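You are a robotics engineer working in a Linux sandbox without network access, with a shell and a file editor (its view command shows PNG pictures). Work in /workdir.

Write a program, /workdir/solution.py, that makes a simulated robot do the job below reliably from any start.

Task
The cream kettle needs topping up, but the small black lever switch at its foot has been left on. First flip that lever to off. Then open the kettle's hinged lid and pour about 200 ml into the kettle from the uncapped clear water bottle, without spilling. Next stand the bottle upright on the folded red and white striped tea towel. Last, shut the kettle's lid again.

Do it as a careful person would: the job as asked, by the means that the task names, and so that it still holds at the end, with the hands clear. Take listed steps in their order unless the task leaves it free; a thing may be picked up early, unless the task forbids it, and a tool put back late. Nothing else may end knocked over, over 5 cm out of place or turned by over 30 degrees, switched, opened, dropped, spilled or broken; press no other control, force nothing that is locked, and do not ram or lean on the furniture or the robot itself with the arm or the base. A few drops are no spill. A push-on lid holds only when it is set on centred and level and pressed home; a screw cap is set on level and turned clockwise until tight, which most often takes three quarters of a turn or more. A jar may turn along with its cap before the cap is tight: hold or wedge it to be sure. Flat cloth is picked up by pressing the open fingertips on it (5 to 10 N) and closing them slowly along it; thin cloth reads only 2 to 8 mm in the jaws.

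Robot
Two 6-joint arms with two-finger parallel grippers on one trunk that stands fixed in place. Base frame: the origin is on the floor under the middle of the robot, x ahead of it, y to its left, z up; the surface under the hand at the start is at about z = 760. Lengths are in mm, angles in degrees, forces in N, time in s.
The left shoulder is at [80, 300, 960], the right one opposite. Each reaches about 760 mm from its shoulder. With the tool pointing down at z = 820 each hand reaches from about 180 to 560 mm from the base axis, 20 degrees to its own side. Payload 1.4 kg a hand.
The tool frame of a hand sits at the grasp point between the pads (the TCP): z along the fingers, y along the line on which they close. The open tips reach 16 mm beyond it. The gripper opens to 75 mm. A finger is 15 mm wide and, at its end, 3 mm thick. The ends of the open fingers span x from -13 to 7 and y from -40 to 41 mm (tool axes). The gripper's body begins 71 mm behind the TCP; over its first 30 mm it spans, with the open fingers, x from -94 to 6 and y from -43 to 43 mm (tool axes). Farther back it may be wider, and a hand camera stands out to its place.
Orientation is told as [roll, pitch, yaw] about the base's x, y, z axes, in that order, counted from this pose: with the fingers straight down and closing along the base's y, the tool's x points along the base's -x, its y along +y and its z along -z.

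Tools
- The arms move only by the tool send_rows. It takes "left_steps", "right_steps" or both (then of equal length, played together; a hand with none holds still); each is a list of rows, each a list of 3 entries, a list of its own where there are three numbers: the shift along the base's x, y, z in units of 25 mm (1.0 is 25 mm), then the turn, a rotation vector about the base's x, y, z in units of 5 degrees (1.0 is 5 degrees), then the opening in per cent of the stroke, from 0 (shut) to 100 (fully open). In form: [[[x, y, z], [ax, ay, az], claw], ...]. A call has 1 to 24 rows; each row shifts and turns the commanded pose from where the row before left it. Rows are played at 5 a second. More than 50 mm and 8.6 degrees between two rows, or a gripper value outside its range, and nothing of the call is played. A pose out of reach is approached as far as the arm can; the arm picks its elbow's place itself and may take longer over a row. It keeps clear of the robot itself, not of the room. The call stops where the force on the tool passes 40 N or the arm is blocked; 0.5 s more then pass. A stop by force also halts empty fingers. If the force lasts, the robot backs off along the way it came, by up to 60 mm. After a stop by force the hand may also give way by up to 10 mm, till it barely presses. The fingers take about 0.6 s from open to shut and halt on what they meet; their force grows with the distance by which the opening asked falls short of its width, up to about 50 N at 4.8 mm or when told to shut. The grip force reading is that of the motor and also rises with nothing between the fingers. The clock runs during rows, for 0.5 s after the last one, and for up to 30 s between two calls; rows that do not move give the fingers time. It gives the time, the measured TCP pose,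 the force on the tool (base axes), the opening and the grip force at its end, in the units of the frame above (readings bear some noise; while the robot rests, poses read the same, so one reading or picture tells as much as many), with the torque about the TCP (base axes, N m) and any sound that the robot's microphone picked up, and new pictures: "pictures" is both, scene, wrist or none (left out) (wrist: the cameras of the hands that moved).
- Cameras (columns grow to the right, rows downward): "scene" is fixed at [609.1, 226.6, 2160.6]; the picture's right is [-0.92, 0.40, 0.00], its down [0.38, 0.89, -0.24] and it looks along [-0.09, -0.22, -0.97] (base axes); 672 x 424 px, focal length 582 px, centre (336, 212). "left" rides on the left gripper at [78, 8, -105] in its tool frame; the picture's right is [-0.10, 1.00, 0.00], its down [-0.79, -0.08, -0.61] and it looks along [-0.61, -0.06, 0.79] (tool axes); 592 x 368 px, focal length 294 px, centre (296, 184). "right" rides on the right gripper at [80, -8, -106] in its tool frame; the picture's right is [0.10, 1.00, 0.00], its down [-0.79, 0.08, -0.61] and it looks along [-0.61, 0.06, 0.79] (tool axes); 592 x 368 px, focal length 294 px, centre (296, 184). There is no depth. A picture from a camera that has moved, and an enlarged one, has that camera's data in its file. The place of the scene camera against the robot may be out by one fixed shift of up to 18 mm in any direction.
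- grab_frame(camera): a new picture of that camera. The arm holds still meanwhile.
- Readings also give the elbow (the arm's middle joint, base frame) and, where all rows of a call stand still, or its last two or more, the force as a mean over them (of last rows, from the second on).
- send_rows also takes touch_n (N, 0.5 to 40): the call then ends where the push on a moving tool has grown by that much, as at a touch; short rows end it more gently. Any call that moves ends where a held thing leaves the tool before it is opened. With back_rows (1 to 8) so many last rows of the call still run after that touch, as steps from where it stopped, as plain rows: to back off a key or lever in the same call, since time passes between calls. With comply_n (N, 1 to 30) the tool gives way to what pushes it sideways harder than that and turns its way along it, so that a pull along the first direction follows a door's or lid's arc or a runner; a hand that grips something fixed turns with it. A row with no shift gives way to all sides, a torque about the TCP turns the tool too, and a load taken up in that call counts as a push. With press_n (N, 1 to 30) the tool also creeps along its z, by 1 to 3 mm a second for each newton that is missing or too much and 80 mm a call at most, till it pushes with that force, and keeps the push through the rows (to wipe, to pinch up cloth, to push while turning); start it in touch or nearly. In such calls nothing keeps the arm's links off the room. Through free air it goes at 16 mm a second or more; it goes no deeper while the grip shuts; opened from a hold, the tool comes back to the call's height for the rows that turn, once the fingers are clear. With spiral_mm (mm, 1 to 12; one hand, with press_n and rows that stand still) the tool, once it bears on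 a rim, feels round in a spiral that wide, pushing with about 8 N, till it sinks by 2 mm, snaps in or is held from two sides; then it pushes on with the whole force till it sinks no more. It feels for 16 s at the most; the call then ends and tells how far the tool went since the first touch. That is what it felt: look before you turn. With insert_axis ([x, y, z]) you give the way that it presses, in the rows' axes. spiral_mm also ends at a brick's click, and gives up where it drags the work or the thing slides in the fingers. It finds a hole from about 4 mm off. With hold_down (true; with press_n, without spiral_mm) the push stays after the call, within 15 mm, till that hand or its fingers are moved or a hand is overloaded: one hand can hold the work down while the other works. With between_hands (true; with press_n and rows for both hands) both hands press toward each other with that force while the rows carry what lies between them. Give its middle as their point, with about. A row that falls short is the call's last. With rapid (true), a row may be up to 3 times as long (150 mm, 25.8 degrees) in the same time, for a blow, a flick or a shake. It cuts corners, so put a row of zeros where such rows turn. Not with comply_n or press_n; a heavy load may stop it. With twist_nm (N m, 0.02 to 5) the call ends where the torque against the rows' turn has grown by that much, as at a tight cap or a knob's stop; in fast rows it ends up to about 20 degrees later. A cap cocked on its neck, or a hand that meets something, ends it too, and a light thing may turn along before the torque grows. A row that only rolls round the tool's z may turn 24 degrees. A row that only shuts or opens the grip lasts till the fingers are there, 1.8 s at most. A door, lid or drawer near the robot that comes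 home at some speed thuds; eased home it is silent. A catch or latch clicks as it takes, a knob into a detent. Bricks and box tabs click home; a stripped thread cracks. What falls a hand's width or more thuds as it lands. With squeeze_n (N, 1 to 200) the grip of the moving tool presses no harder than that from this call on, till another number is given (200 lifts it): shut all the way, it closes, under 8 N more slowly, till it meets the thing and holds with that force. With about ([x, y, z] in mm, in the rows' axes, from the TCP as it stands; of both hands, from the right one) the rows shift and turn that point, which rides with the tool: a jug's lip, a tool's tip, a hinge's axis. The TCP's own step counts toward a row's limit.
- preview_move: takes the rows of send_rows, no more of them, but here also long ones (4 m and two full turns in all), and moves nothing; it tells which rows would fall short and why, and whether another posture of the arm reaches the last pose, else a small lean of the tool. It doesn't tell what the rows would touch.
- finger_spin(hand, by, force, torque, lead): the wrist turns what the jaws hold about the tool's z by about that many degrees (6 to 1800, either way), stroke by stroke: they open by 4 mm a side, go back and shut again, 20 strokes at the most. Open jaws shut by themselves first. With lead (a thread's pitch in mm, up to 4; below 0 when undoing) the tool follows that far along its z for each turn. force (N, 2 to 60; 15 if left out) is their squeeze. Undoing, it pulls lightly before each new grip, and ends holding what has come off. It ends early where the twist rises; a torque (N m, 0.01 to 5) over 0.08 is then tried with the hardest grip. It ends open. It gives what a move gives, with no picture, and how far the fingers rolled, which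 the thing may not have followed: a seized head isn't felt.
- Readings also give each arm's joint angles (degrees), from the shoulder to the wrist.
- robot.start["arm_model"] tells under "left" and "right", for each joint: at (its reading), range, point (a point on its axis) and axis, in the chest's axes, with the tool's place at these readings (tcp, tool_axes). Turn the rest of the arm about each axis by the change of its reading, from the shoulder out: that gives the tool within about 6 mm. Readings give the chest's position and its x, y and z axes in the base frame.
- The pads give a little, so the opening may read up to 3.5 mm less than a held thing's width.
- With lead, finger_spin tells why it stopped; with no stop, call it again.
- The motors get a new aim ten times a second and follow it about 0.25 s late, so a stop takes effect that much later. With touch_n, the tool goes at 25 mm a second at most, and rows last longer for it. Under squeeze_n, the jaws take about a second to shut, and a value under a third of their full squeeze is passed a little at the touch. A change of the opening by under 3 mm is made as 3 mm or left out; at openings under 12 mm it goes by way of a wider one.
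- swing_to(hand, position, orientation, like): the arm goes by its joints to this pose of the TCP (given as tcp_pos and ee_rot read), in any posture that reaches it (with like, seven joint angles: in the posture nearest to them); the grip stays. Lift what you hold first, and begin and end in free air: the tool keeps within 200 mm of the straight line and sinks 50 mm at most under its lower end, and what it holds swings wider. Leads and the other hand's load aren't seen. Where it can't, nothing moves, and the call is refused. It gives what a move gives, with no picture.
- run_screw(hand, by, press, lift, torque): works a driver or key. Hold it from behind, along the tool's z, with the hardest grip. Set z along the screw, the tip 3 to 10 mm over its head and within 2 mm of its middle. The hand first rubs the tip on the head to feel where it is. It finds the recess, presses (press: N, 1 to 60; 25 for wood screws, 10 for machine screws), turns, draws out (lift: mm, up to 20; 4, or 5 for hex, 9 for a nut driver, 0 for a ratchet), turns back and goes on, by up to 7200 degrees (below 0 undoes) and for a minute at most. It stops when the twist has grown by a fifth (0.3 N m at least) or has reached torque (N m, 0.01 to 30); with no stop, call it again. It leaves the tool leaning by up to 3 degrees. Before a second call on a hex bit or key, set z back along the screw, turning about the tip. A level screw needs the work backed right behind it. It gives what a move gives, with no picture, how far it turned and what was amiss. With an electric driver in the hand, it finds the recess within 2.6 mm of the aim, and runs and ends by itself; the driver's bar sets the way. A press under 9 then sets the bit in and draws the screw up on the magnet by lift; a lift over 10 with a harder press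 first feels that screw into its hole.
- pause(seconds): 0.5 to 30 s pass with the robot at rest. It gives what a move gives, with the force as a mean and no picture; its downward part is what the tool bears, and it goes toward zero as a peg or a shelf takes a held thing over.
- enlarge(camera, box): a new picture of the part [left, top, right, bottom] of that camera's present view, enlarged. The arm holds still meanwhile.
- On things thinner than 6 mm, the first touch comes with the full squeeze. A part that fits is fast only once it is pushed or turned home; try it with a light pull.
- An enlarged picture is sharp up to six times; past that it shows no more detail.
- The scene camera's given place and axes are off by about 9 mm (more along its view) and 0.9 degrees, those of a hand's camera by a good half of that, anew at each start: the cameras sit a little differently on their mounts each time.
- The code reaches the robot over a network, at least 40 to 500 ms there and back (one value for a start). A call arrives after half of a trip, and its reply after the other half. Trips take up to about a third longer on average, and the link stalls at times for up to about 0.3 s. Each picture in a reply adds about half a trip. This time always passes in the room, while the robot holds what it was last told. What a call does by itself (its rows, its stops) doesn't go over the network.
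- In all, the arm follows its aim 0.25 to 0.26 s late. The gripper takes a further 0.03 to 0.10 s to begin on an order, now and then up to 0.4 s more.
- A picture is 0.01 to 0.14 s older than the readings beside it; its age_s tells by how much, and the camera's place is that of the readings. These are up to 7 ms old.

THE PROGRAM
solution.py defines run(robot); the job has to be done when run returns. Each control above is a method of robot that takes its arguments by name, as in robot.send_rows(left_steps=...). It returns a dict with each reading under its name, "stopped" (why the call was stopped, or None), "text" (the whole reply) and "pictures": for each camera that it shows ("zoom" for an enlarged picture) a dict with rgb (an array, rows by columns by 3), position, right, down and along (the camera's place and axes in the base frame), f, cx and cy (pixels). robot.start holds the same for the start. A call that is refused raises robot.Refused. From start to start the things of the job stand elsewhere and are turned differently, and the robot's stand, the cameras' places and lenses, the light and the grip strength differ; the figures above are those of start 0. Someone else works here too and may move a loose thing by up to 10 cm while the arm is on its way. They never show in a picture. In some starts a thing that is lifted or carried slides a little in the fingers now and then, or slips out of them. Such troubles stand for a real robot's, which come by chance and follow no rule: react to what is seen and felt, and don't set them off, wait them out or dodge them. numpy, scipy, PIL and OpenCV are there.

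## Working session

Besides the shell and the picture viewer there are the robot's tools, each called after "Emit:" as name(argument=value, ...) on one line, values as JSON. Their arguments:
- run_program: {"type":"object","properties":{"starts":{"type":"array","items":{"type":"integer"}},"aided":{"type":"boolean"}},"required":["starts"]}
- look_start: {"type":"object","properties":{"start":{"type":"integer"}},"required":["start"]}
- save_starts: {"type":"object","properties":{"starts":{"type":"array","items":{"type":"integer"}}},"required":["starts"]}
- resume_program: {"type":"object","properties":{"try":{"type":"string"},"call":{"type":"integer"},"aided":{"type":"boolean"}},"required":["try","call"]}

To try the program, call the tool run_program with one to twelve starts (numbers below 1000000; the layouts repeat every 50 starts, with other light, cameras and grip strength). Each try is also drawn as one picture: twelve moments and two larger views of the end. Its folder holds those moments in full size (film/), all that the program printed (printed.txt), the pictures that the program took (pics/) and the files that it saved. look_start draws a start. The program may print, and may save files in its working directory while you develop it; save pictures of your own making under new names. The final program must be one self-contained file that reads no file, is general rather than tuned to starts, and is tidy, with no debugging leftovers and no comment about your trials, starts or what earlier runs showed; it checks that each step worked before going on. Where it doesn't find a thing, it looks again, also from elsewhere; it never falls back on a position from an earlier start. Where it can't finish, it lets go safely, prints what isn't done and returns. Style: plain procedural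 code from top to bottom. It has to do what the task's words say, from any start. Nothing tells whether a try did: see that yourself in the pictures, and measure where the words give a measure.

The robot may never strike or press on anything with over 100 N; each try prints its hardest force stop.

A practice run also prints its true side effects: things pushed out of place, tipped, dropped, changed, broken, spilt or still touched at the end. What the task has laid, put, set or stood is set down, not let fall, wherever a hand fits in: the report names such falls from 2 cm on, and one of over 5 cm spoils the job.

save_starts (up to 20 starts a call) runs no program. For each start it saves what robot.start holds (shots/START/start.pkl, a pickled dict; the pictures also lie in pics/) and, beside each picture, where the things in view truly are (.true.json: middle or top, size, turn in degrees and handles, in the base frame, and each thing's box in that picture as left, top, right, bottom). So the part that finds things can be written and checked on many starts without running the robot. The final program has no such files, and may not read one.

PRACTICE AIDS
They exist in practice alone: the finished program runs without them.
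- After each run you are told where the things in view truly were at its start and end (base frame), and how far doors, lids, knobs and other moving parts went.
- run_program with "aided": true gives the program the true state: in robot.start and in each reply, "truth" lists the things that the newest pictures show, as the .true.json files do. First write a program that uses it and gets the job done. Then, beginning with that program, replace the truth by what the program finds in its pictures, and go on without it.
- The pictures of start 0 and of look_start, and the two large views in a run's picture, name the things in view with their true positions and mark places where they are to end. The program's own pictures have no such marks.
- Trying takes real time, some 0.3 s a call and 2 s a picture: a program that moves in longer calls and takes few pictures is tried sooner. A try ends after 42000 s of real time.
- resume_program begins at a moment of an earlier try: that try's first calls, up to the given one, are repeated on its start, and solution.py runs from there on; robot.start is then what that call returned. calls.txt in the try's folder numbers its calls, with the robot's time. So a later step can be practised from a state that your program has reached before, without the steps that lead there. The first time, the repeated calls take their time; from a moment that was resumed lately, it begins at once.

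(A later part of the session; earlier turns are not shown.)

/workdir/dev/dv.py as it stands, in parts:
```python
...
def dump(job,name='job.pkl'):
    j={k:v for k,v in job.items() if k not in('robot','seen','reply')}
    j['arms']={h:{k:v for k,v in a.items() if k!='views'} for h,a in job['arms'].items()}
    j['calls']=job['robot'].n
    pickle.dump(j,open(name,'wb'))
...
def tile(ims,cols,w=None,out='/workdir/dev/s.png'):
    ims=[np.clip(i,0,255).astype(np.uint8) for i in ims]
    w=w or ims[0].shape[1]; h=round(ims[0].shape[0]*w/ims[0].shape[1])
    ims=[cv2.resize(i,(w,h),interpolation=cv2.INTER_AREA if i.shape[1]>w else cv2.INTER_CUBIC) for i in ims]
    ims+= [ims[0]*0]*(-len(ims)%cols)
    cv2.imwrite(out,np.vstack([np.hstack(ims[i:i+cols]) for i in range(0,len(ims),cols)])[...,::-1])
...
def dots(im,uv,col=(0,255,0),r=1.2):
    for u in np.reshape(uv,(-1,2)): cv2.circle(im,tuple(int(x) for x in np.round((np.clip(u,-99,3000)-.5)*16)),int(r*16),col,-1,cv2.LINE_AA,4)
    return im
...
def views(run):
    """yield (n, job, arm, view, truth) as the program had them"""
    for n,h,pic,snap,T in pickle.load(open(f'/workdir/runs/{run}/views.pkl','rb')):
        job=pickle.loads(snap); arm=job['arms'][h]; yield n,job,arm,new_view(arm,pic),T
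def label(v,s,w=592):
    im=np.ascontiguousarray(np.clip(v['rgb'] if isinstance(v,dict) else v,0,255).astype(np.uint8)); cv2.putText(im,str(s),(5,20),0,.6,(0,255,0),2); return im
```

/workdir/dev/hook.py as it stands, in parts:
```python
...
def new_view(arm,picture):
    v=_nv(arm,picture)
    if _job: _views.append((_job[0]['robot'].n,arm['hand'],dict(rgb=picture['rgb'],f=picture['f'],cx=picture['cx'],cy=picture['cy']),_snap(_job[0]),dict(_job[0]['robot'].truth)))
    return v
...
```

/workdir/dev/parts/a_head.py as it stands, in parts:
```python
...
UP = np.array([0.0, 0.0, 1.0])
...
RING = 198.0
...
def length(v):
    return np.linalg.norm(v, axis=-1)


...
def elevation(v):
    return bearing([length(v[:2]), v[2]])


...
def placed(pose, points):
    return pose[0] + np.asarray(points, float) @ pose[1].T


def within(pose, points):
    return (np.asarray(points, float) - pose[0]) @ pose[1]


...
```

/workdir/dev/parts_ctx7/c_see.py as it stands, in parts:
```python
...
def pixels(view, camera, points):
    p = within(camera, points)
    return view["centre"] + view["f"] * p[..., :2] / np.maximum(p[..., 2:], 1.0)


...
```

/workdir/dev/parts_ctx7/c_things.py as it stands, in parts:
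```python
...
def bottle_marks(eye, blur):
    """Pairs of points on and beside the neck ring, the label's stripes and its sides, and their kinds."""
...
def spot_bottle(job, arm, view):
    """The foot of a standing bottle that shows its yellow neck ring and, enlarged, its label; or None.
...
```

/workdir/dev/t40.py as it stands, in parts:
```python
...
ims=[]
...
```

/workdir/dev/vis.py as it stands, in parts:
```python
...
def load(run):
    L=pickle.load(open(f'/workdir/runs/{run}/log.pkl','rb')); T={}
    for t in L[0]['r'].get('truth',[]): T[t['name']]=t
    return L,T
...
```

```bash
cd /workdir/dev; cat parts/g_carry.py; cat hook.py; cat dry.txt
```

```text
# ---------------------------------------------------------------- planning for the bottle

def grip_of(pitch, height):
    """The bottle's pose in the hand that takes it from the side."""
    axes = pointing(0, pitch)
    return inverted((height * UP + (13 - 0.45 * pitch) * axes[:, 2], axes))


def holding(bottle, hold):
    """The tool pose that gives the held bottle this pose."""
    return chained(bottle, inverted(hold))


def standing(foot, heading, back=0.0, up=0.0):
    return foot + circle(-back, up, heading), rz(heading)


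def pouring(job, way, tilt):
    """The bottle's pose at a tilt, with its lip over the kettle from 45 degrees on."""
    heading, spin, high = way
    lip = placed(job["kettle"], [4, 0, RIM]) + circle(-24 - 2.3 * max(45 - tilt, 0), high + 0.9 * (85 - tilt), heading)
    axes = rz(heading) @ ry(tilt)
    return lip - axes @ LIP, axes @ rz(spin)


def rate(job, arm, hold, bottles, gap, floor=-np.inf):
    """How easily the bottle is held at these poses, by the joints' leeway and the room; 0 will not do."""
    path = []
    for bottle in bottles:
        path.append(inverse(arm, holding(bottle, hold)))
        if leeway(path[-1]) < max(3, floor):
            return -1.0
    room = min(clearance(job, dict(arm, hold=hold), q, gap) for q in path)
    return min(min(map(leeway, path)), 1.5 * (room - 6), 20)


def worth(rating, cost):
    """A cost lowers a rating, but never rules out what will do."""
    return max(rating - cost, rating / 20)


def best_side(job, arm, hold, foot):
    """The rating and heading of the best way to reach a bottle that stands at foot."""
    offsets = (0, 0), (0, 45), (BOTTLE_NEAR, 15)
    ratings = [(rate(job, arm, hold, [standing(foot, heading, *offset) for offset in offsets], STROKE), heading)
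               for heading in range(-180, 180, 3)]
    return max(ratings, key=lambda entry: entry[0] - abs(wrapped(entry[1] - bearing(foot - arm["root"]))) / 30
               - 99 * (entry[0] <= 0))


def best_pour(job, arm, hold):
    """The rating of the best way to pour, and its heading, the bottle's spin and the lip's height."""
    best = -1.0, None
    spout = bearing(job["kettle"][1][:, 0])
    for high, spin, heading in itertools.product((35, 47, 60, 75), (90, 105, 75, 120, 60), range(70, 291, 11)):
        cost = (high - 35) / 5 + abs(spin - 90) / 10
        for way in ((spout + heading, spin, high), (spout + heading, -spin, high)):
            if 20 - cost > best[0]:
                bottles = [pouring(job, way, tilt) for tilt in (93, 0, 75, 60, 45, 22)]
                rating = rate(dict(job, lid=LID_OPEN), arm, hold, bottles, 64, best[0] + cost)
                if rating > 0:
                    best = max(best, (worth(rating, cost), way), key=lambda entry: entry[0])
    return best


def best_foot(job, arm, hold):
    """The place nearest the towel's middle where this arm can stand the bottle: its rating and itself."""
    for shift in (0, 15, -15, 30, -30, 40, 46, 52):
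        foot = job["towel"] + circle(shift, 0, bearing(job["towel"] - arm["root"]))
        rating = best_side(job, arm, hold, foot)[0]
        if rating > 2:
            break
    return rating / (1 + abs(shift) / 15), foot


def rated_grips(job):
    """The ways to take the bottle to the towel, the best first: ratings, costs, arms and grips."""
    found = []
    for (pitch, height, cost), arm in itertools.product(GRIPS, job["arms"].values()):
        hold = grip_of(pitch, height)
        rating = best_side(job, arm, hold, job["bottle"])[0]
        if rating > 0:
            found.append((min(rating, best_foot(job, arm, hold)[0]), cost, arm, hold))
    return sorted((entry for entry in found if entry[0] > 0), key=lambda entry: -worth(*entry[:2]))


def plan_bottle(job):
    """The arm that serves best to take, pour and set down; its pose before the pour; its grip and way to pour."""
    best = 0.0, None
    for rating, cost, arm, hold in rated_grips(job):
        if worth(rating, cost) > best[0]:
            ease, way = best_pour(job, arm, hold)
            if way is not None and worth(min(rating, ease + 5), cost) > best[0]:
                best = worth(min(rating, ease + 5), cost), (arm, holding(pouring(job, way, 0), hold), (hold, way))
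    if best[1] is None:
        raise Unfinished("neither arm can take the bottle, pour from it and reach the towel")
    return best[1]


# ---------------------------------------------------------------- handling the bottle

def bottle_now(arm):
    return chained(tool_now(arm), arm["hold"])


def carry(job, arm, goal):
    """Take the bottle upright to a pose, swinging it round the shoulder."""
    def polar(pose):
        offset = pose[0] - arm["root"]
        return np.array([length(offset[:2]), bearing(offset), offset[2],
                         wrapped(bearing(pose[1][:, 0]) - bearing(offset))])

    start, end = polar(bottle_now(arm)), polar(goal)
    detours = itertools.product((0, 50, 100, 150, -50), (0, 60, 140))
    for inward, upward in sorted(detours, key=lambda detour: abs(detour[0]) + detour[1]):
        t = np.linspace(0, 1, 25)[:, None]
        places = start + t * (end - start) + np.minimum(1, 4 * np.minimum(t, 1 - t)) * [-inward, 0, upward, 0]
        path = [inverse(arm, holding((arm["root"] + circle(out, z, swing), rz(swing + turn)), arm["hold"]))
                for out, swing, z, turn in places]
        if min(map(leeway, path)) > 0:
            room = [clearance(job, arm, q, arm["gap"]) for q in path]
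            if min(room) > min(20, room[0] - 4, room[-1] - 4):
                follow(job, arm, path[1:], 20)
                return check_hold(job, arm)
    raise Unfinished("no clear way for the bottle")


def check_hold(job, arm):
    """Make sure that the bottle is still in the hand, and see where it sits there."""
    if arm["gap"] < 45:
        arm.update(hold=None, load=0.0)
        raise Slipped("the bottle slipped out of the hand")
    pose, shown = fit_bottle(look(job, arm), chained(tool_now(arm), arm["grip"]), [5, 2, 10, 0.7, 1.2, 0])
    if shown[1] > 0.2 and shown[2] > 0.22:
        arm["hold"] = chained(inverted(tool_now(arm)), pose)


def sight_bottle(job, arm, doubt):
    """Refresh the standing bottle's place from the hand before it. Returns whether it is where it was."""
    pose, shown = fit_bottle(look(job, arm), (job["bottle"], np.eye(3)), [doubt, doubt, min(doubt, 8), 0.5, 0.5, 0])
    there = shown[1] > 0.2 and shown[2] > 0.15 and length((pose[0] - job["bottle"])[:2]) < 2 * doubt
    if there:
        job["bottle"] = pose[0]
    return there


def take_bottle(job, arm, hold):
    """Grip the bottle from the side and lift it. Returns whether it is in the hand."""
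    heading = best_side(job, arm, hold, job["bottle"])[1]
    near = holding(standing(job["bottle"], heading, BOTTLE_NEAR, 15), hold)
    posture = solved(arm, [near])[0]
    lookouts = like_first(viewpoints(job, arm, job["bottle"] + 150 * UP, 220, 450), posture)
    feet = (spot_bottle(job, arm, view) for view in tour(job, arm, lookouts, 4))
    if length(next((foot for foot in feet if foot is not None), job["bottle"] + 99)[:2] - job["bottle"][:2]) > 25:
        return False
    travel(job, arm, posture)
    if all(sight_bottle(job, arm, doubt) and reach(job, arm, holding(standing(job["bottle"], heading, back), hold))
           for back, doubt in ((62, 12), (30, 5), (0, 4))):
        for _ in range(2):
            set_fingers(job, arm, 0, squeeze_n=20)
        if 50 < arm["gap"] < 66:
            arm.update(hold=hold, grip=hold, load=0.48)
            reach(job, arm, holding(standing(job["bottle"], heading, 0, 45), hold), 8, 4)
            if arm["gap"] > 45:
                return True
    arm.update(hold=None, load=0.0)
    set_fingers(job, arm, STROKE, squeeze_n=200)
    glide(job, arm, near)
    return False


def weigh(job, arm):
    """The load in grams, from how far the soft arm hangs below its command when rocked out of its friction."""
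    confirm_aim(job, arm)
    middle = inverse(arm["told"], arm["aim"])
    rock = np.array([0, 2.2, -2.0, 1.5, 0, 0])
    ends, hang = (0, *(1, -1) * 4, 0), []
    for start, end in zip(ends, ends[1:]):
        shares = [*np.linspace(start, end, 7)[1:], end, end]
        send(job, arm, [forward(arm["told"], middle + share * rock) for share in shares])
        hang.append(arm["aim"][0][2] - forward(arm["told"], arm["read"])[0][2])
    q = arm["read"]
    per_gram = (forward(arm, q + give_to_load(arm, q, 0.1))[0][2] - forward(arm, q)[0][2]) / 100
    return np.mean(hang[:-1]) / per_gram


def tip(job, arm, way, tilts, speed, load=None):
    path = solved(arm, [holding(pouring(job, way, tilt), arm["hold"]) for tilt in tilts])
    return follow(job, arm, path, speed, load=load)


def pour_once(job, arm, way, water, amount):
    """Tilt the bottle as far as its shape asks for, and raise it again.

    All the flow falls within one call, so the network's delay adds nothing to it.
    """
    brink = np.interp(water, HELD_BACK, AT_TILT) - 3
    tilt = np.interp(water - amount - STILL_RUNNING, HELD_BACK, AT_TILT)
    tilts = np.r_[brink + (tilt - brink) * np.sin(np.radians(np.arange(6, 91, 6))), [tilt] * 7, tilt - 2, tilt - 6]
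    if not tip(job, arm, way, np.arange(3, 56, 4), 20):
        reach(job, arm, holding(pouring(job, way, 55), arm["hold"]), tolerance=3)
        if not tip(job, arm, way, np.linspace(55, brink, 7)[1:], 15):
            tip(job, arm, way, tilts, None, arm["load"] - amount / 1000)
    tilt = np.degrees(np.arccos(bottle_now(arm)[1][2, 2]))
    tip(job, arm, way, np.linspace(tilt, 0, 20)[1:], 30)


def weigh_empty(job, arm, pose):
    """What the empty hand seems to weigh, as near above a pose as there is room."""
    postures = [inverse(arm, shifted(pose, up * UP)) for up in (0, 50, 100, 150)]
    next(tour(job, arm, [q for q in postures if leeway(q) > 6 and clearance(job, arm, q) > 45], 1), None)
    return weigh(job, arm)


def pour(job, arm, way, tare):
    """Pour, weigh the bottle, and add what is missing."""
    before = None
    for attempt in range(4):
        reach(job, arm, holding(pouring(job, way, 0), arm["hold"]), tolerance=3)
        mass = weigh(job, arm) - tare
        check_hold(job, arm)
        job["poured"] += 0 if before is None else before - mass
        missing, water, before = WANTED - job["poured"], mass - BOTTLE_MASS, mass
        if missing < 22 or water < 30 or attempt == 3:
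            break
        arm["sag"] = arm["sag"] + give_to_load(arm, arm["read"], arm["load"] - mass / 1000)
        arm["load"] = mass / 1000
        fell_short = min(0.45 * missing, 25) if attempt else 0
        pour_once(job, arm, way, water, missing + fell_short)
    if abs(missing) > 40:
        print("About %.0f ml went into the kettle instead of %.0f." % (job["poured"], WANTED))


def bring_to_kettle(job, arm, way):
    """Carry the bottle to the kettle and see with the other hand that the kettle is still there."""
    for _ in range(3):
        if way is None:
            break
        carry(job, arm, pouring(job, way, 0))
        middle = placed(job["kettle"], [0, 0, 110])
        pose = observe(job, middle, [middle], lambda job, _, view: spot_kettle(job, view, 0.3),
                       lambda sight: abs(length(sight) - 420) / 10 + abs(elevation(sight) - 20) / 2, 300, 700)
        if pose is None or length(pose[0] - job["kettle"][0]) < 20:
            return way
        job["kettle"] = pose
        way = best_pour(job, arm, arm["hold"])[1]
    raise Unfinished("the kettle has been moved out of reach")


def fill_kettle(job):
    for _ in range(4):
        arm, (hold, way) = face_kettle(job, plan_bottle)
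        tare = weigh_empty(job, arm, holding(pouring(job, way, 0), hold))
        try:
            if take_bottle(job, arm, hold):
                pour(job, arm, bring_to_kettle(job, arm, way), tare)
                return
        except Slipped:
            set_fingers(job, arm, STROKE, squeeze_n=200)
        park(job, arm)
    raise Unfinished("the bottle could not be taken")


def set_down(job, arm, foot):
    """Lower the bottle until the place bears it, let go and draw back."""
    heading = best_side(job, arm, arm["hold"], foot)[1]
    carry(job, arm, standing(foot, heading, 0, 40))
    reach(job, arm, holding(standing(foot, heading, 0, 10), arm["hold"]), tolerance=2.5)
    glide(job, arm, holding(standing(foot, heading, 0, -3), arm["hold"]), 4, push=NO_PUSH)
    glide(job, arm, holding(standing(foot, heading, 0, -3), arm["hold"]), 6, push=NO_PUSH, load=0.0)
    hold, job["bottle"] = arm["hold"], bottle_now(arm)[0]
    glide(job, arm, tool_now(arm), 6, push=NO_PUSH)
    arm["hold"] = None
    set_fingers(job, arm, STROKE, squeeze_n=200)
    for back, up in ((35, 3), (BOTTLE_NEAR, 15)):
        glide(job, arm, holding(standing(job["bottle"], heading, back, up), hold), 8)


def stand_bottle(job):
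    """Set the bottle down on the towel, and take it again with the handier arm if it stands off the middle."""
    arm = next(arm for arm in job["arms"].values() if arm["hold"] is not None)
    hold = arm["grip"]
    for _ in range(4):
        if arm["hold"] is not None or take_bottle(job, arm, hold):
            find(job, "towel")
            set_down(job, arm, best_foot(job, arm, arm["hold"])[1])
        standing_there = sight_bottle(job, arm, 10)
        park(job, arm)
        if not standing_there:
            find(job, "bottle")
        find(job, "towel")
        off_middle = length((job["bottle"] - job["towel"])[:2])
        ways = rated_grips(job) if off_middle > 28 else []
        if not ways:
            break
        _, _, arm, hold = ways[0]
    if off_middle > 50:
        raise Unfinished("the bottle does not stand on the towel")


# ================= development hooks
import sys,time,pickle,traceback
np.set_printoptions(precision=1,suppress=True,linewidth=220)
_out=None
def P(*a): print(*a,file=_out,flush=True)
class Tap:
    def __init__(s,robot):
        s._r=robot; s.start=robot.start; s.Refused=robot.Refused; s.log=[('start',{},robot.start)]; s.truth={}; s.n=0; s.t=0; s._note(robot.start)
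    def _note(s,r):
        s.t=r.get('t',s.t)
        for t in r.get('truth',[]):
            o=s.truth.get(t['name']); s.truth[t['name']]=t
            if o and 'centre' in t and length(np.subtract(o['centre'],t['centre']))>8 and t['name'] not in('kettle lid','kettle switch','lid','dial') and 'cord' not in t['name'] and not (t['name']=='water bottle' and _job and any(a['hold'] is not None for a in _job[0]['arms'].values())): P('   MOVED',s.n,t['name'],o['centre'],t['centre'],t.get('tilt'))
    def __getattr__(s,name):
        f=getattr(s._r,name)
        def call(**kw):
            t0=time.time(); r=f(**kw); r['real']=time.time()-t0; s.n+=1; s._note(r)
            s.log.append((name,kw,r))
            odd=[l for l in r['text'].split('\n') if not l.startswith(('left_','right_','t:','chest','head')) and 'joints allow' not in l] if name not in('grab_frame','enlarge') else []
            if odd or r.get('stopped'): P('   !',s.n,name,r.get('stopped'),str(odd)[:200])
            return r
        return call
def _tr(job,n,k): return job['robot'].truth.get(n,{}).get(k)
def _kerr(job):
    k=job['robot'].truth.get('kettle')
    if not k or job['kettle'] is None: return ''
    a=np.radians(k['yaw']); K=np.array(k['centre'])-31.4*np.array([np.cos(a),np.sin(a),0]); K[2]=760
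    return f"Kerr {job['kettle'][0]-K} {wrapped(bearing(job['kettle'][1][:,0])-k['yaw']-180):.1f} tilt {k['tilt']}"
def _berr(job,p):
    b=job['robot'].truth.get('water bottle')
    return '' if not b or p is None else f"Berr {placed(p,[0,0,106.5])-b['centre']} tilt {np.degrees(np.arccos(min(1,p[1][2,2]))):.1f}/{b['tilt']}"
def _snap(job):
    j={k:v for k,v in job.items() if k!='robot'}
    j['arms']={h:{k:v for k,v in a.items() if k not in('views','brightest')} for h,a in job['arms'].items()}
    return pickle.dumps(j)
_snaps={}; _views=[]
def _wrap(name,show):
    f=globals()[name]
    def g(job,*a,**k):
        n0=job['robot'].n
        if name in STEPS: _snaps[name]=(n0,_snap(job))
        r=f(job,*a,**k)
        s=show(job,r,*a)
        if s is not None: P(f"{n0:3d}-{job['robot'].n:3d} {job['robot'].t:5.0f} {name}",s)
        return r
    globals()[name]=g
STEPS=('survey','switch_off','open_lid','fill_kettle','stand_bottle','shut_lid')
for _n in STEPS: _wrap(_n,lambda job,r:'=====')
_wrap('study_kettle',lambda job,r,arm,*a:f"{arm['hand']} {len(arm['views'])} {_kerr(job)} off {arm['offsets']}")
_wrap('sight_kettle',lambda job,r,arm,*a:f"{arm['hand']} {arm['read'].round()} {_kerr(job)}")
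_wrap('find',lambda job,r,name:f"{name} {job[name]} true {_tr(job,'water bottle' if name=='bottle' else 'folded tea towel','centre')}")
_wrap('plan_hook',lambda job,r:(r[0]['hand'],r[2]))
_wrap('plan_lid',lambda job,r,*a:(r[0]['hand'],round(bearing(r[2][0]['axes'][:,2])),r[2][0]['offset'],r[2][1]))
_wrap('plan_bottle',lambda job,r:(r[0]['hand'],r[2][0][0],np.array(r[2][1])))
_wrap('lever_angle',lambda job,r,arm:(arm['hand'],r if r is None else float(r),_tr(job,'kettle switch','now'),_kerr(job)))
_wrap('lid_angle',lambda job,r,arm:(arm['hand'],r if r is None else float(r),_tr(job,'kettle lid','now'),_kerr(job)))
_wrap('grip_lid',lambda job,r,arm,*a:(bool(r),arm['gap']))
_wrap('lid_held_at',lambda job,r,arm,g:(np.array(r),arm['gap']))
_wrap('set_fingers',lambda job,r,arm,o:(arm['gap'],job['robot'].log[-1][2][arm['hand']+'_finger_force']) if o==0 else None)
_wrap('reach',lambda job,r,arm,pose,*a:None if r else f"MISS {tool_now(arm)[0]-pose[0]}")
_wrap('sight_bottle',lambda job,r,arm,d:f"{r} {_berr(job,(job['bottle'],np.eye(3)))}")
_wrap('check_hold',lambda job,r,arm:f"{arm['hold'][0]} {np.degrees(arm['hold'][1][:,2])} {_berr(job,bottle_now(arm))} gap {arm['gap']}")
_wrap('weigh',lambda job,r,arm:round(r))
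_wrap('tip',lambda job,r,arm,way,a,*x:f"{a[0]:.1f}->{max(a[1:]):.1f}->{a[-1]:.1f} is {np.degrees(np.arccos(bottle_now(arm)[1][2,2])):.1f} lip {within(job['kettle'],placed(bottle_now(arm),rz(-way[1])@LIP))} {r} real {job['robot'].log[-1][2]['real']:.0f}")
_wrap('bring_to_kettle',lambda job,r,*a:f"{np.array(r)} {_kerr(job)}")
_wrap('set_down',lambda job,r,arm,foot:f"{job['bottle']} foot {foot}")
_nv=new_view
def new_view(arm,picture):
    v=_nv(arm,picture)
    if _job: _views.append((_job[0]['robot'].n,arm['hand'],dict(rgb=picture['rgb'],f=picture['f'],cx=picture['cx'],cy=picture['cy']),_snap(_job[0]),dict(_job[0]['robot'].truth)))
    return v
_job=[]; _nj=new_job
def new_job(robot):
    if RESUME:
        job=pickle.loads(pickle.load(open(f'/workdir/runs/{RESUME[0]}/snaps.pkl','rb'))[RESUME[1]][1]); job['robot']=robot
        for a in job['arms'].values(): a.update(views=[],brightest=0)
        for n in STEPS[:STEPS.index(RESUME[1])]: globals()[n]=lambda job:None
    else: job=_nj(robot)
    for n in SKIP: globals()[n]=lambda job:None
    _job[:]=[job]; return job
_run=run
def run(robot):
    global _out
    _out=open('out.txt','w'); tap=Tap(robot); t=time.time()
    try: _run(tap)
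    except Exception: P(traceback.format_exc()); print(traceback.format_exc()[-500:])
    P('calls',tap.n,'real',round(time.time()-t),'cpu',round(time.process_time()))
    pickle.dump([(n,k,{a:b for a,b in r.items() if a!='pictures'}) for n,k,r in tap.log],open('log.pkl','wb'))
    pickle.dump(_snaps,open('snaps.pkl','wb')); pickle.dump(_views,open('views.pkl','wb'))
RESUME=None; SKIP=()
AT_TILT=[60]*14; WANTED=19.0
_w=weigh
def weigh(job,arm):
    r=_w(job,arm)
    if arm['hold'] is not None: job['weighed']=job.get('weighed',-1)+1; r-=19*job['weighed']
    return r
```

```bash
cd /workdir/dev; cat t69.py; echo -----; cat t70.py; echo -----; cat dv.py; echo ----; cat ed.py; ls ../runs | tail -60 | tr '\n' ' '
```

```text
from dv import *
run,hand,a,b=sys.argv[1],sys.argv[2],int(sys.argv[3]),int(sys.argv[4]); ims=[]
for n,job,arm,v,T in views(run):
    if arm['hand']!=hand or not a<=n<=b or v['f']>330: continue
    K=true_kettle(T) if 'kettle' in T else job['kettle']
    eye=within(K,v['camera'][0]); g=search_kettle(v,5); v['share']=0; v['edges']=[[]]
    p=fit_kettle(v,g,5,40); s1=(p is not None,round(v['share'],2),len(v['edges'][0]))
    im=label(v,n); dots(im,pixels(v,v['camera'],placed(g,kettle_outline(within(g,v['camera'][0]))[0])),(255,0,0),1)
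    v['share']=0; v['edges']=[[]]; p2=fit_kettle(v,K,5,40); s2=(p2 is not None,round(v['share'],2),len(v['edges'][0]))
    if len(v['edges'])>1: dots(im,v['edges'][1],r=1)
    print(n,round(bearing(eye)),round(length(eye)),'search',(g[0]-K[0]).round(),round(wrapped(bearing(g[1][:,0])-bearing(K[1][:,0]))),s1,'true',s2); ims.append(im)
tile(ims[:12],3,592)
-----
from dv import *
np.set_printoptions(precision=2)
def tones(rgb):
    rgb=rgb.astype(np.float32); s=np.log(cv2.GaussianBlur(rgb,(0,0),1.0)+8); light=cv2.GaussianBlur(rgb.mean(2),(0,0),.6)
    return s[...,:2]-s[...,1:],light
out={}
for run in sorted(glob.glob('/workdir/runs/02[7-9]_start*')):
    if not os.path.exists(run+'/views.pkl'): continue
    r=run.split('/')[-1]; D={'left':[],'right':[]}; t0={}
    for n,job,arm,v,T in views(r):
        t0[arm['hand']]=arm['tint']
        if v['f']>330: continue
        t,l=tones(v['rgb']); m=np.median(t[l>np.percentile(l,85)],0); k=[np.nan]*2
        if 'kettle' in T and n>30 and arm['hold'] is None and job['kettle'] is not None:
            K=job['kettle']; e=bearing(within(K,v['camera'][0])); z=np.arange(60,170,10.)[:,None]
            P=placed(K,circle(kettle_radius(z),z,e+np.arange(-35,36,5.))).reshape(-1,3); uv=pixels(v,v['camera'],P); ok=(sample(v['free'],uv)>.5)&(sample(v['dark'],uv)<.1)
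            if ok.sum()>100: k=np.median(sample(t,uv)[ok],0)
        D[arm['hand']].append(np.r_[m,k])
    for h,d in D.items():
        d=np.array(d); out[r,h]=d,t0[h]; med=np.median(d[:,:2],0)
        print(r[2:],h[0],'start-med',t0[h]-med,'first',(d[:4,1]-med[1]),'med',med,'kettle-med',np.nanmedian(d[:,2:],0)-med,'kettle y range',np.nanpercentile(d[:,3],[5,95])-med[1])
pickle.dump(out,open('/tmp/tint.pkl','wb'))
-----
"""dev harness: loads parts, logs robot calls"""
import sys,glob,pickle,time,traceback,os
import numpy as np
np.set_printoptions(precision=1,suppress=True,linewidth=200)
for _f in sorted(glob.glob('/workdir/dev/parts/*.py')): exec(compile(open(_f).read(),_f,'exec'),globals())
class Tap:
    def __init__(s,robot):
        s._r=robot; s.start=robot.start; s.Refused=robot.Refused; s.log=[('start',{},robot.start)]; s.truth={}; s.n=0; s._note(robot.start)
    def _note(s,r):
        for t in r.get('truth',[]): s.truth[t['name']]=t
    def __getattr__(s,name):
        f=getattr(s._r,name)
        def call(**kw):
            t0=time.time(); r=f(**kw); r['real']=time.time()-t0; s.n+=1; s.log.append((name,kw,r)); s._note(r)
            odd=[l for l in r['text'].split('\n') if not l.startswith(('left_','right_','t:','chest','head')) and 'joints allow' not in l] if name not in('grab_frame','enlarge') else []
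            if odd or r.get('stopped'): print('   !',s.n,name,r.get('stopped'),odd)
            return r
        return call
def true_kettle(T):
    k=T['kettle']; a=np.radians(k['yaw']); K=np.array(k['centre'])-31.4*np.array([np.cos(a),np.sin(a),0]); K[2]=760
    return K,rz(k['yaw']+180)
def dump(job,name='job.pkl'):
    j={k:v for k,v in job.items() if k not in('robot','seen','reply')}
    j['arms']={h:{k:v for k,v in a.items() if k!='views'} for h,a in job['arms'].items()}
    j['calls']=job['robot'].n
    pickle.dump(j,open(name,'wb'))
def restore(robot,path):
    job=pickle.load(open(path,'rb')); job['robot']=robot; job['seen']=[]
    for a in job['arms'].values(): a['views']=[]
    return job
def harness(robot,body,quiet=True):
    if quiet: sys.stdout=open('out.txt','w',buffering=1)
    tap=Tap(robot); t=time.time()
    try: body(tap)
    except Exception: print(traceback.format_exc()); sys.__stdout__.write(traceback.format_exc()[-600:])
    finally:
        print('calls',tap.n,'real',round(time.time()-t),'cpu',round(time.process_time())); pickle.dump(tap.log,open('log.pkl','wb'))
def say(job,arm,tag,pose=None):
    now=tool_now(arm); e='' if pose is None else f"err {now[0]-pose[0]} {turn_of(now[1]@pose[1].T)}"
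    print(f"{job['robot'].n:3d} {job['reply']['t']:6.1f} {arm['hand'][0]} {tag:10s}",now[0],e,'F',arm['force'],'T',list(arm['torque'].round(2).tolist()),'gap',arm['gap'],job['reply'][arm['hand']+'_finger_force'])
def tile(ims,cols,w=None,out='/workdir/dev/s.png'):
    ims=[np.clip(i,0,255).astype(np.uint8) for i in ims]
    w=w or ims[0].shape[1]; h=round(ims[0].shape[0]*w/ims[0].shape[1])
    ims=[cv2.resize(i,(w,h),interpolation=cv2.INTER_AREA if i.shape[1]>w else cv2.INTER_CUBIC) for i in ims]
    ims+= [ims[0]*0]*(-len(ims)%cols)
    cv2.imwrite(out,np.vstack([np.hstack(ims[i:i+cols]) for i in range(0,len(ims),cols)])[...,::-1])
def replay(run,jobfile):
    """yield (n, job, arm, view, reply) for each wrist picture of a logged run"""
    L=pickle.load(open(f'/workdir/runs/{run}/log.pkl','rb')); job=pickle.load(open(jobfile if '/' in jobfile else f'/workdir/runs/{run}/{jobfile}','rb'))
    job['truth']={}
    for a in job['arms'].values(): a.setdefault('slack',np.zeros(6)); a.setdefault('tcp',WRIST_TO_TCP)
    for n,(name,kw,r) in enumerate(L):
        for t in r.get('truth',[]): job['truth'][t['name']]=t
        if 'left_tcp_pos' in r:
            for a in job['arms'].values(): take_readings(a,r)
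        if name in('grab_frame','enlarge') and kw['camera'] in SIDES:
            arm=job['arms'][kw['camera']]; yield n,job,arm,new_view(arm,list(r['pictures'].values())[0]),r
def dots(im,uv,col=(0,255,0),r=1.2):
    for u in np.reshape(uv,(-1,2)): cv2.circle(im,tuple(int(x) for x in np.round((np.clip(u,-99,3000)-.5)*16)),int(r*16),col,-1,cv2.LINE_AA,4)
    return im
def lines(im,uv,col=(0,255,0),closed=True):
    cv2.polylines(im,[np.round((np.clip(uv,-999,3000)-.5)*16).astype(np.int32)],closed,col,1,cv2.LINE_AA,4); return im
def views(run):
    """yield (n, job, arm, view, truth) as the program had them"""
    for n,h,pic,snap,T in pickle.load(open(f'/workdir/runs/{run}/views.pkl','rb')):
        job=pickle.loads(snap); arm=job['arms'][h]; yield n,job,arm,new_view(arm,pic),T
def label(v,s,w=592):
    im=np.ascontiguousarray(np.clip(v['rgb'] if isinstance(v,dict) else v,0,255).astype(np.uint8)); cv2.putText(im,str(s),(5,20),0,.6,(0,255,0),2); return im
----
def sub(f,a,b,n=1):
    p='/workdir/dev/parts/'+f; s=open(p).read(); assert a in s,(f,a); open(p,'w').write(s.replace(a,b) if n==0 else s.replace(a,b,n))
def put(f,name,new):
    """replace top-level function `name` (new may be '' or several functions)"""
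    import re
    p='/workdir/dev/parts/'+f; s=open(p).read(); m=re.search(r'^def %s\(.*?(?=^def |^# ----|\Z)'%name,s,re.S|re.M); assert m,name
    tail=s[m.end():]; new=new.strip('\n')
    open(p,'w').write(s[:m.start()]+(new+('\n\n\n' if tail else '\n') if new else '')+tail)
002_start1 005_start0 006_start0 007_start10 007_start20 007_start28 008_start0 008_start13 008_start19 008_start9 009_start0 010_start0 011_start0 011_start9 012_start0 013_start0 014_start0 015_start0 016_start0 017_start0 018_start0 019_start0 020_start0 021_start0 022_start1 022_start12 023_start1 023_start12 023_start26 024_start12 024_start20 024_start26 024_start37 024_start43 024_start47 025_start15 025_start20 025_start21 025_start37 025_start4 025_start42 025_start43 025_start47 026_start0 027_start16 027_start2 027_start22 027_start35 027_start41 027_start46 027_start6 027_start7 028_start3 029_start17 029_start2 029_start3 029_start32 029_start44 029_start46 
```

```bash
cd /workdir/runs; cut -c1-200 029_start3/out.txt | sed -n 1,200p | grep -v lid_held | head -120
```

```text
  9- 23    52 study_kettle right 6 Kerr [ 3.3 -7.1  0.3] -0.3 tilt 0 off [-0.  -0.5  1.  -3.5  0.4  2. ]
 23- 39    88 study_kettle left 6 Kerr [-1.2  1.5  0. ] 0.5 tilt 0 off [ 0.  -0.5 -0.2  2.4 -0.1  1.7]
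 39-204   295 find bottle [485.5 -64.5 760. ] true [161.0, 554.0, 866.0]
204-209   310 find towel [239.2 205.7 777. ] true [234.0, 209.0, 768.0]
209-222   339 study_kettle left 12 Kerr [-0.1  1.8 -0. ] 0.6 tilt 0 off [-0.  -0.3  0.6  1.5  0.   1.8]
222-241   379 study_kettle right 12 Kerr [-0.9 -4.9  0.9] -0.3 tilt 0 off [-0.  -1.   0.7 -2.2  0.9  1.8]
  0-241   379 survey =====
241-258   397 find bottle [480.1 -64.  760. ] true [161.0, 554.0, 866.0]
258-258   397 plan_hook ('left', (20, 33, 90))
258-260   401 sight_kettle left [-27.   0. 138.  29.  63.   2.] Kerr [0.8 0.3 1.1] 1.0 tilt 0
265-266   412 set_fingers (23.8, 5.6)
   ! 267 send_rows None ['heard: click']
266-267   414 set_fingers (15.8, 20.6)
275-276   429 lever_angle ('left', 6.0, 0.0, 'Kerr [1.3 3.  0.2] -0.0 tilt 0')
241-277   433 switch_off =====
277-303   461 find bottle [160.9 547.9 760. ] true [161.0, 554.0, 866.0]
303-303   461 plan_lid ('left', -85, array([6, 0, 6]), 82.0)
303-305   465 sight_kettle left [-18. -20. 157.   1.  53.  36.] Kerr [-0.2  0.8  0.2] 0.5 tilt 0
310-311   478 set_fingers (21.9, 55.3)
305-311   478 grip_lid (True, 21.9)
318-319   489 set_fingers (21.9, 55.3)
331-332   529 lid_angle ('left', 80.0, 81.9, 'Kerr [0.  2.6 0.3] -0.2 tilt 0')
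277-333   534 open_lid =====
333-339   552 find bottle [158.2 552.4 760. ] true [161.0, 554.0, 866.0]
339-339   552 plan_bottle ('left', array([75.1,  0. , 39.5]), array([282.8,  75. ,  75. ]))
339-341   558 sight_kettle left [ 65.  -6. 119.  58. -53.  -9.] Kerr [-0.2  3.9 -1.5] -0.2 tilt 0
343-352   582 weigh 18
359-365   616 find bottle [158.  553.2 760. ] true [161.0, 554.0, 866.0]
365-365   616 plan_bottle ('left', array([75.1,  0. , 39.5]), array([282.8,  75. ,  75. ]))
365-367   622 sight_kettle left [ 60. -13. 127.  46. -50. -25.] Kerr [-0.2  3.4 -0.6] -0.1 tilt 0
369-378   646 weigh 14
385-391   681 find bottle [157.4 552.1 760. ] true [161.0, 554.0, 866.0]
391-391   681 plan_bottle ('left', array([75.1,  0. , 39.5]), array([282.9,  75. ,  75. ]))
391-393   687 sight_kettle left [ 60. -13. 126.  46. -50. -25.] Kerr [-0.3  3.4 -0.8] -0.2 tilt 0
395-404   711 weigh 18
411-417   746 find bottle [157.2 553.  760. ] true [161.0, 554.0, 866.0]
417-417   746 plan_bottle ('left', array([75.1,  0. , 39.5]), array([282.8,  75. ,  75. ]))
417-419   752 sight_kettle left [ 60. -13. 126.  47. -50. -24.] Kerr [-0.1  3.4 -0.6] -0.2 tilt 0
421-430   776 weigh 22
calls 441 real 859 cpu 73
```

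```bash
cd /workdir/dev; export OMP_NUM_THREADS=1; cat t34.py; python3 t34.py 029_start3 350 366 4 480
```

```text
from dv import *
run=sys.argv[1]; a,b=map(int,sys.argv[2:4]); cols=int(sys.argv[4]); w=int(sys.argv[5]); ims=[]
for n,job,arm,v,T in views(run):
    if a<=n<=b: ims.append(label(v,f"{n} {arm['hand'][0]} {v['camera'][0].round().astype(int)}"))
tile(ims[:int(sys.argv[6]) if len(sys.argv)>6 else 12],cols,w)
```

View /workdir/dev/s.png

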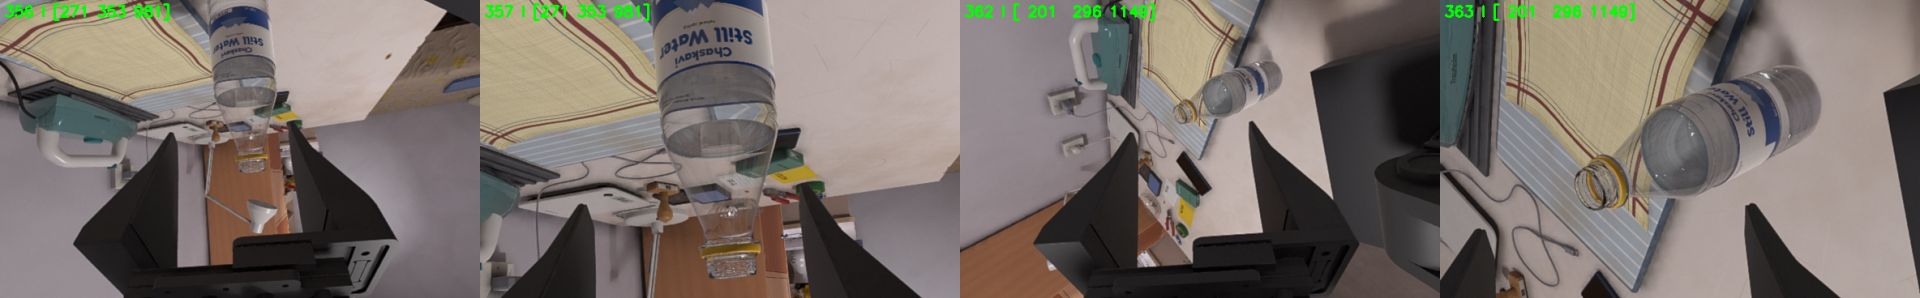

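```bash
cd /workdir/dev; export OMP_NUM_THREADS=1; cat > t71.py <<'EOF'
from dv import *
run=sys.argv[1]; a,b=map(int,sys.argv[2:4]); ims=[]
V=[x for x in views(run) if a<=x[0]<=b]
for i,(n,job,arm,v,T) in enumerate(V):
    if v['f']>330: continue
    nxt=iter([x[3] for x in V[i+1:i+3] if x[3]['f']>330][:2]) if i+1<len(V) and V[i+1][3]['f']>330 else iter([])
    def look_closely(job,arm,p,r):
        c=next(nxt,v); look_closely.last=c; return c
    _fb=fit_bottle
    import dv
    def fb(view,guess,spread):
        p,s=_fb(view,guess,spread); print('   fit',round(view['f']),guess[0].round(),'->',p[0].round(),s.round(2).tolist())
        if view['f']>330 and s[0]>.3:
            im=label(view,n); on,be,k=bottle_marks(within(p,view['camera'][0]),1); dots(im,pixels(view,view['camera'],placed(p,on)),r=1.5); ims.append(im)
        return p,s
    dv.fit_bottle=fb; dv.look_closely=look_closely
    print(n,arm['hand'],v['camera'][0].round(),'bottle',job['bottle'],'true',T.get('water bottle',{}).get('centre')); print('  ->',dv.spot_bottle(job,arm,v))
if ims: tile(ims[-6:],3,592)
EOF
python3 t71.py 029_start3 354 364; python3 t71.py 029_start3 195 204
```

```text
356 left [271. 353. 981.] bottle [158.2 552.4 760. ] true [161.0, 554.0, 866.0]
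   fit 294 [124. 617. 760.] -> [132. 605. 761.] [0.9100000262260437, 0.12999999523162842, 0.05999999865889549, 0.3400000035762787]
   fit 544 [132. 605. 761.] -> [130. 606. 761.] [0.8299999833106995, 0.20000000298023224, 0.07999999821186066, 0.2800000011920929]
  -> [130.4 606.3 760. ]
362 left [ 201.  296. 1149.] bottle None true [161.0, 554.0, 866.0]
   fit 294 [162. 548. 760.] -> [160. 558. 759.] [0.3700000047683716, 0.12999999523162842, 0.029999999329447746, 0.6100000143051147]
   fit 664 [160. 558. 759.] -> [158. 553. 762.] [0.7200000286102295, 0.11999999731779099, 0.25999999046325684, 0.5699999928474426]
  -> [158.  553.2 760. ]
197 right [ 259.  -98. 1148.] bottle None true [161.0, 554.0, 866.0]
   fit 294 [361.   2. 760.] -> [375.  19. 761.] [0.20999999344348907, 0.0, 0.0, 0.0]
   fit 294 [476.   9. 760.] -> [493.  17. 760.] [0.28999999165534973, 0.0, -0.0, 0.4000000059604645]
   fit 294 [532.  67. 760.] -> [579.  76. 764.] [0.5600000023841858, 0.0, -0.0, 0.23000000417232513]
   fit 294 [569.  80. 760.] -> [586.  79. 760.] [0.5699999928474426, 0.0, 0.0, 0.25999999046325684]
   fit 820 [586.  79. 760.] -> [590.  78. 761.] [0.46000000834465027, -0.0, 0.0, 0.1599999964237213]
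   fit 802 [579.  76. 764.] -> [582.  75. 765.] [0.46000000834465027, 0.0, 0.0, 0.15000000596046448]
  -> None
202 right [ 260. -250. 1060.] bottle None true [161.0, 554.0, 866.0]
   fit 294 [476. -58. 760.] -> [487. -62. 762.] [0.6899999976158142, 0.17000000178813934, 0.07999999821186066, 0.12999999523162842]
   fit 562 [487. -62. 762.] -> [485. -65. 763.] [0.6700000166893005, 0.14000000059604645, 0.05000000074505806, 0.12999999523162842]
  -> [485.5 -64.5 760. ]
```

View /workdir/dev/s.png

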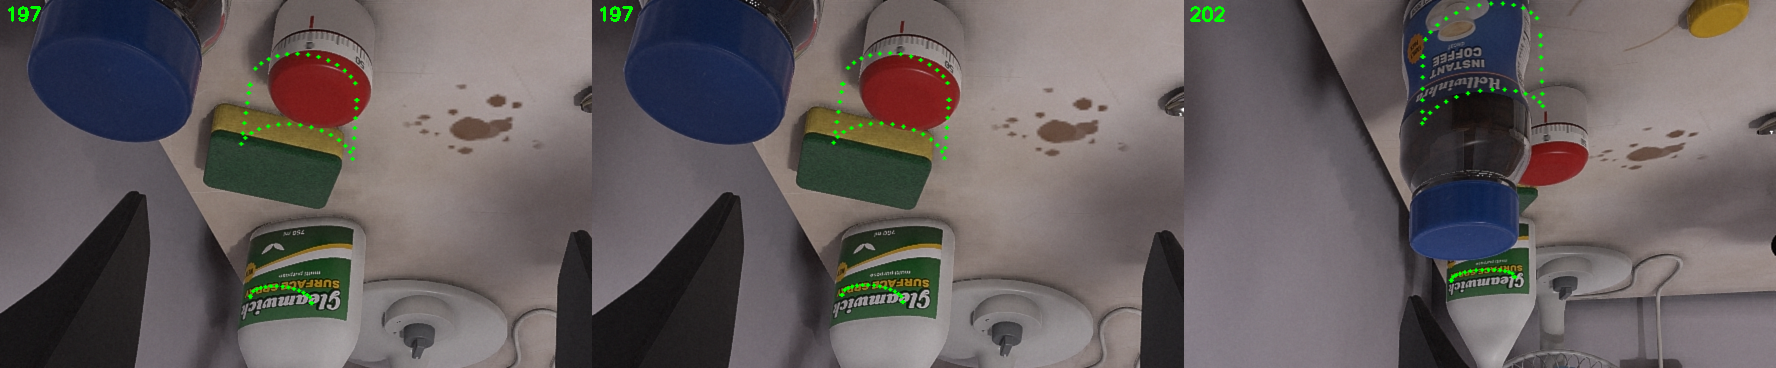

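```bash
cd /workdir/dev; export OMP_NUM_THREADS=1; cat > t72.py <<'EOF'
# collect zoomed bottle candidates (true/false) from logged runs
from dv import *
import dv
part=int(sys.argv[1]); out=[]
runs=[r.split('/')[-1] for r in sorted(glob.glob('/workdir/runs/02[4-9]_start*')) if os.path.exists(r+'/views.pkl')][part::2]
for run in runs:
    try: R=pickle.load(open(f'/workdir/runs/{run}/views.pkl','rb'))
    except Exception as e: print(run,e); continue
    for i in range(len(R)-1):
        n,h,pic,snap,T=R[i]
        if pic['f']>330 or R[i+1][2]['f']<330 or R[i+1][0]!=n+1: continue
        job=pickle.loads(snap); arm=job['arms'][h]
        if 'tint' not in arm: break
        job.setdefault('hints',[])
        v=new_view(arm,pic); Z=[R[j] for j in (i+1,i+2) if j<len(R) and R[j][2]['f']>330 and R[j][0]==n+j-i]
        zs=iter([new_view(arm,z[2]) for z in Z])
        class Stop(Exception): pass
        def lc(job,arm,p,r):
            c=next(zs,None)
            if c is None or length(pixels(c,c['camera'],p)-[296,184])>330: raise Stop
            return c
        def fb(view,guess,spread,_fb=fit_bottle if not hasattr(dv,'_fb') else dv._fb):
            dv._fb=_fb; p,s=_fb(view,guess,spread)
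            if view['f']>330:
                b=Z[0][4].get('water bottle'); err=length(p[0][:2]-b['centre'][:2]) if b else 999
                out.append((run,n,err,s,p,{k:(view[k].astype(np.uint8) if k=='rgb' else view[k]) for k in('rgb','f','centre','camera')},arm['tint'],np.packbits(view['free']>0)))
            return p,s
        dv.fit_bottle=fb; dv.look_closely=lc
        try: dv.spot_bottle(job,arm,v)
        except Stop: pass
pickle.dump(out,open(f'/tmp/cand{part}.pkl','wb')); print(len(out))
EOF
(python3 t72.py 0 & python3 t72.py 1; wait) 2>&1 | tail; cat > t73.py <<'EOF'
from dv import *
C=sum((pickle.load(open(f'/tmp/cand{i}.pkl','rb')) for i in (0,1)),[])
np.set_printoptions(precision=2)
S=np.array([c[3] for c in C]); E=np.array([c[2] for c in C]); el=np.array([elevation(c[5]['camera'][0]-c[4][0]-RING*UP) for c in C])
t=E<15
print(t.sum(),(~t).sum()); print(np.percentile(S[t],[0,2,10,50],axis=0))
print('weak true'); 
for i in np.argsort(np.where(t,S[:,1]+S[:,2]+.5*S[:,3],9))[:10]: print(C[i][0],C[i][1],round(E[i]),S[i],round(el[i]))
print('strong false')
for i in np.argsort(-np.where(~t,S[:,1]+S[:,2]+.5*S[:,3],-9))[:14]: print(C[i][0],C[i][1],round(E[i]),S[i],round(el[i]))
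EOF
python3 t73.py
```

```text
232
300
208 324
[[ 0.57 -0.   -0.01  0.  ]
 [ 0.61  0.    0.    0.  ]
 [ 0.65  0.    0.    0.32]
 [ 0.71  0.18  0.42  0.64]]
weak true
025_start15 87 10 [0.8 0.  0.  0. ] 49
025_start21 355 13 [1. 0. 0. 0.] 37
025_start4 46 14 [0.93 0.   0.   0.  ] 44
025_start21 358 12 [0.78 0.   0.   0.  ] 42
027_start41 44 11 [0.92 0.   0.   0.  ] 33
025_start4 316 8 [0.86 0.   0.   0.  ] 41
025_start4 364 8 [0.93 0.   0.   0.  ] 41
025_start4 364 7 [0.93 0.   0.   0.  ] 41
025_start4 353 6 [0.91 0.   0.   0.  ] 45
025_start4 312 14 [1. 0. 0. 0.] 24
strong false
027_start41 40 18 [0.95 0.   0.02 0.92] 24
029_start3 382 61 [0.83 0.21 0.09 0.31] 4
029_start3 434 60 [0.83 0.21 0.08 0.31] 4
029_start3 408 61 [0.83 0.2  0.1  0.29] 4
029_start3 356 61 [0.83 0.2  0.08 0.28] 4
024_start43 70 27 [ 0.95 -0.    0.14  0.51] 15
024_start37 66 102 [0.25 0.   0.   0.66] 29
024_start47 230 249 [ 0.25 -0.    0.01  0.65] 29
027_start41 44 179 [ 0.4  -0.    0.    0.67] 17
025_start20 341 20 [0.99 0.   0.01 0.66] 22
025_start15 40 24 [0.97 0.   0.01 0.66] 22
024_start43 61 19 [ 0.86  0.   -0.01  0.65] 37
025_start37 331 26 [ 0.96  0.   -0.    0.64] 22
025_start37 331 34 [0.97 0.   0.01 0.61] 21
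```

```bash
cd /workdir/dev; export OMP_NUM_THREADS=1; cat >> t73.py <<'EOF'
acc=(S[:,0]>.35)&(S[:,1]+S[:,2]>.15)&(S[:,3]>.12)
print('accepted true',(acc&t).sum(),'accepted false',(acc&~t).sum())
print(np.percentile(S[acc&t],[0,2,10,50],axis=0))
for i in np.argsort(np.where(t&acc,S[:,1]+S[:,2],9))[:16]: print(C[i][0],C[i][1],round(E[i]),S[i],round(el[i]))
print()
for i in np.argsort(-np.where(~t,S[:,1]+S[:,2],-9))[:12]: print(C[i][0],C[i][1],round(E[i]),S[i],round(el[i]))
print('elev of accepted',np.percentile(el[acc&t],[0,2,10,50,90,100]), 'err',np.percentile(E[acc&t],[50,90,100]))
ims=[]
for i in [i for i in range(len(C)) if t[i] and not acc[i] and C[i][0]>'027'][:8]:
    c=C[i]; v=c[5]; im=label(v,f'{c[0][4:]} {c[1]}'); on,be,k=bottle_marks(within(c[4],v['camera'][0]),1); dots(im,pixels(v,v['camera'],placed(c[4],on)),r=1.5); ims.append(im); print(c[0],c[1],S[i],round(el[i]))
tile(ims,4,480)
EOF
python3 t73.py | tail -48
```

```text
029_start3 408 61 [0.83 0.2  0.1  0.29] 4
029_start3 356 61 [0.83 0.2  0.08 0.28] 4
024_start43 70 27 [ 0.95 -0.    0.14  0.51] 15
024_start37 66 102 [0.25 0.   0.   0.66] 29
024_start47 230 249 [ 0.25 -0.    0.01  0.65] 29
027_start41 44 179 [ 0.4  -0.    0.    0.67] 17
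025_start20 341 20 [0.99 0.   0.01 0.66] 22
025_start15 40 24 [0.97 0.   0.01 0.66] 22
024_start43 61 19 [ 0.86  0.   -0.01  0.65] 37
025_start37 331 26 [ 0.96  0.   -0.    0.64] 22
025_start37 331 34 [0.97 0.   0.01 0.61] 21
accepted true 184 accepted false 6
[[ 0.57 -0.    0.06  0.24]
 [ 0.62  0.    0.17  0.4 ]
 [ 0.65  0.07  0.31  0.52]
 [ 0.7   0.2   0.45  0.65]]
025_start21 347 3 [0.78 0.1  0.07 0.93] 37
027_start6 49 1 [0.71 0.11 0.06 0.36] 44
024_start12 60 8 [0.95 0.   0.18 0.78] 31
025_start37 135 3 [0.72 0.09 0.15 0.81] 36
025_start47 274 2 [0.72 0.08 0.19 0.83] 44
025_start21 342 5 [0.74 0.   0.32 0.57] 19
025_start21 91 3 [0.67 0.18 0.16 0.67] 17
025_start4 286 4 [ 0.73 -0.    0.35  0.62] 38
025_start15 93 3 [0.71 0.02 0.33 0.75] 20
025_start15 61 3 [0.69 0.14 0.22 0.61] 38
029_start3 362 3 [0.72 0.12 0.26 0.57] 36
024_start43 206 2 [0.6  0.04 0.35 0.78] 23
029_start3 388 4 [0.71 0.11 0.29 0.58] 36
029_start3 336 3 [0.7  0.12 0.29 0.56] 36
029_start3 414 4 [0.7  0.11 0.3  0.55] 36
025_start20 169 5 [0.68 0.21 0.21 0.51] 14

029_start3 408 61 [0.83 0.2  0.1  0.29] 4
029_start3 382 61 [0.83 0.21 0.09 0.31] 4
029_start3 434 60 [0.83 0.21 0.08 0.31] 4
029_start3 356 61 [0.83 0.2  0.08 0.28] 4
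029_start3 202 698 [0.67 0.14 0.05 0.13] 19
029_start3 256 695 [0.69 0.12 0.04 0.15] 18
024_start43 70 27 [ 0.95 -0.    0.14  0.51] 15
029_start3 163 662 [0.64 0.09 0.05 0.18] 19
029_start3 163 662 [0.66 0.09 0.05 0.14] 19
029_start3 119 664 [0.7  0.07 0.06 0.15] 17
029_start3 292 696 [0.68 0.11 0.02 0.14] 18
029_start3 119 668 [0.7  0.05 0.08 0.15] 17
elev of accepted [-15.86 -14.52   6.46  16.72  31.86  44.46] err [ 4.16  8.72 14.53]
027_start41 44 [0.92 0.   0.   0.  ] 33
029_start44 59 [ 0.61 -0.   -0.    0.62] 39
```

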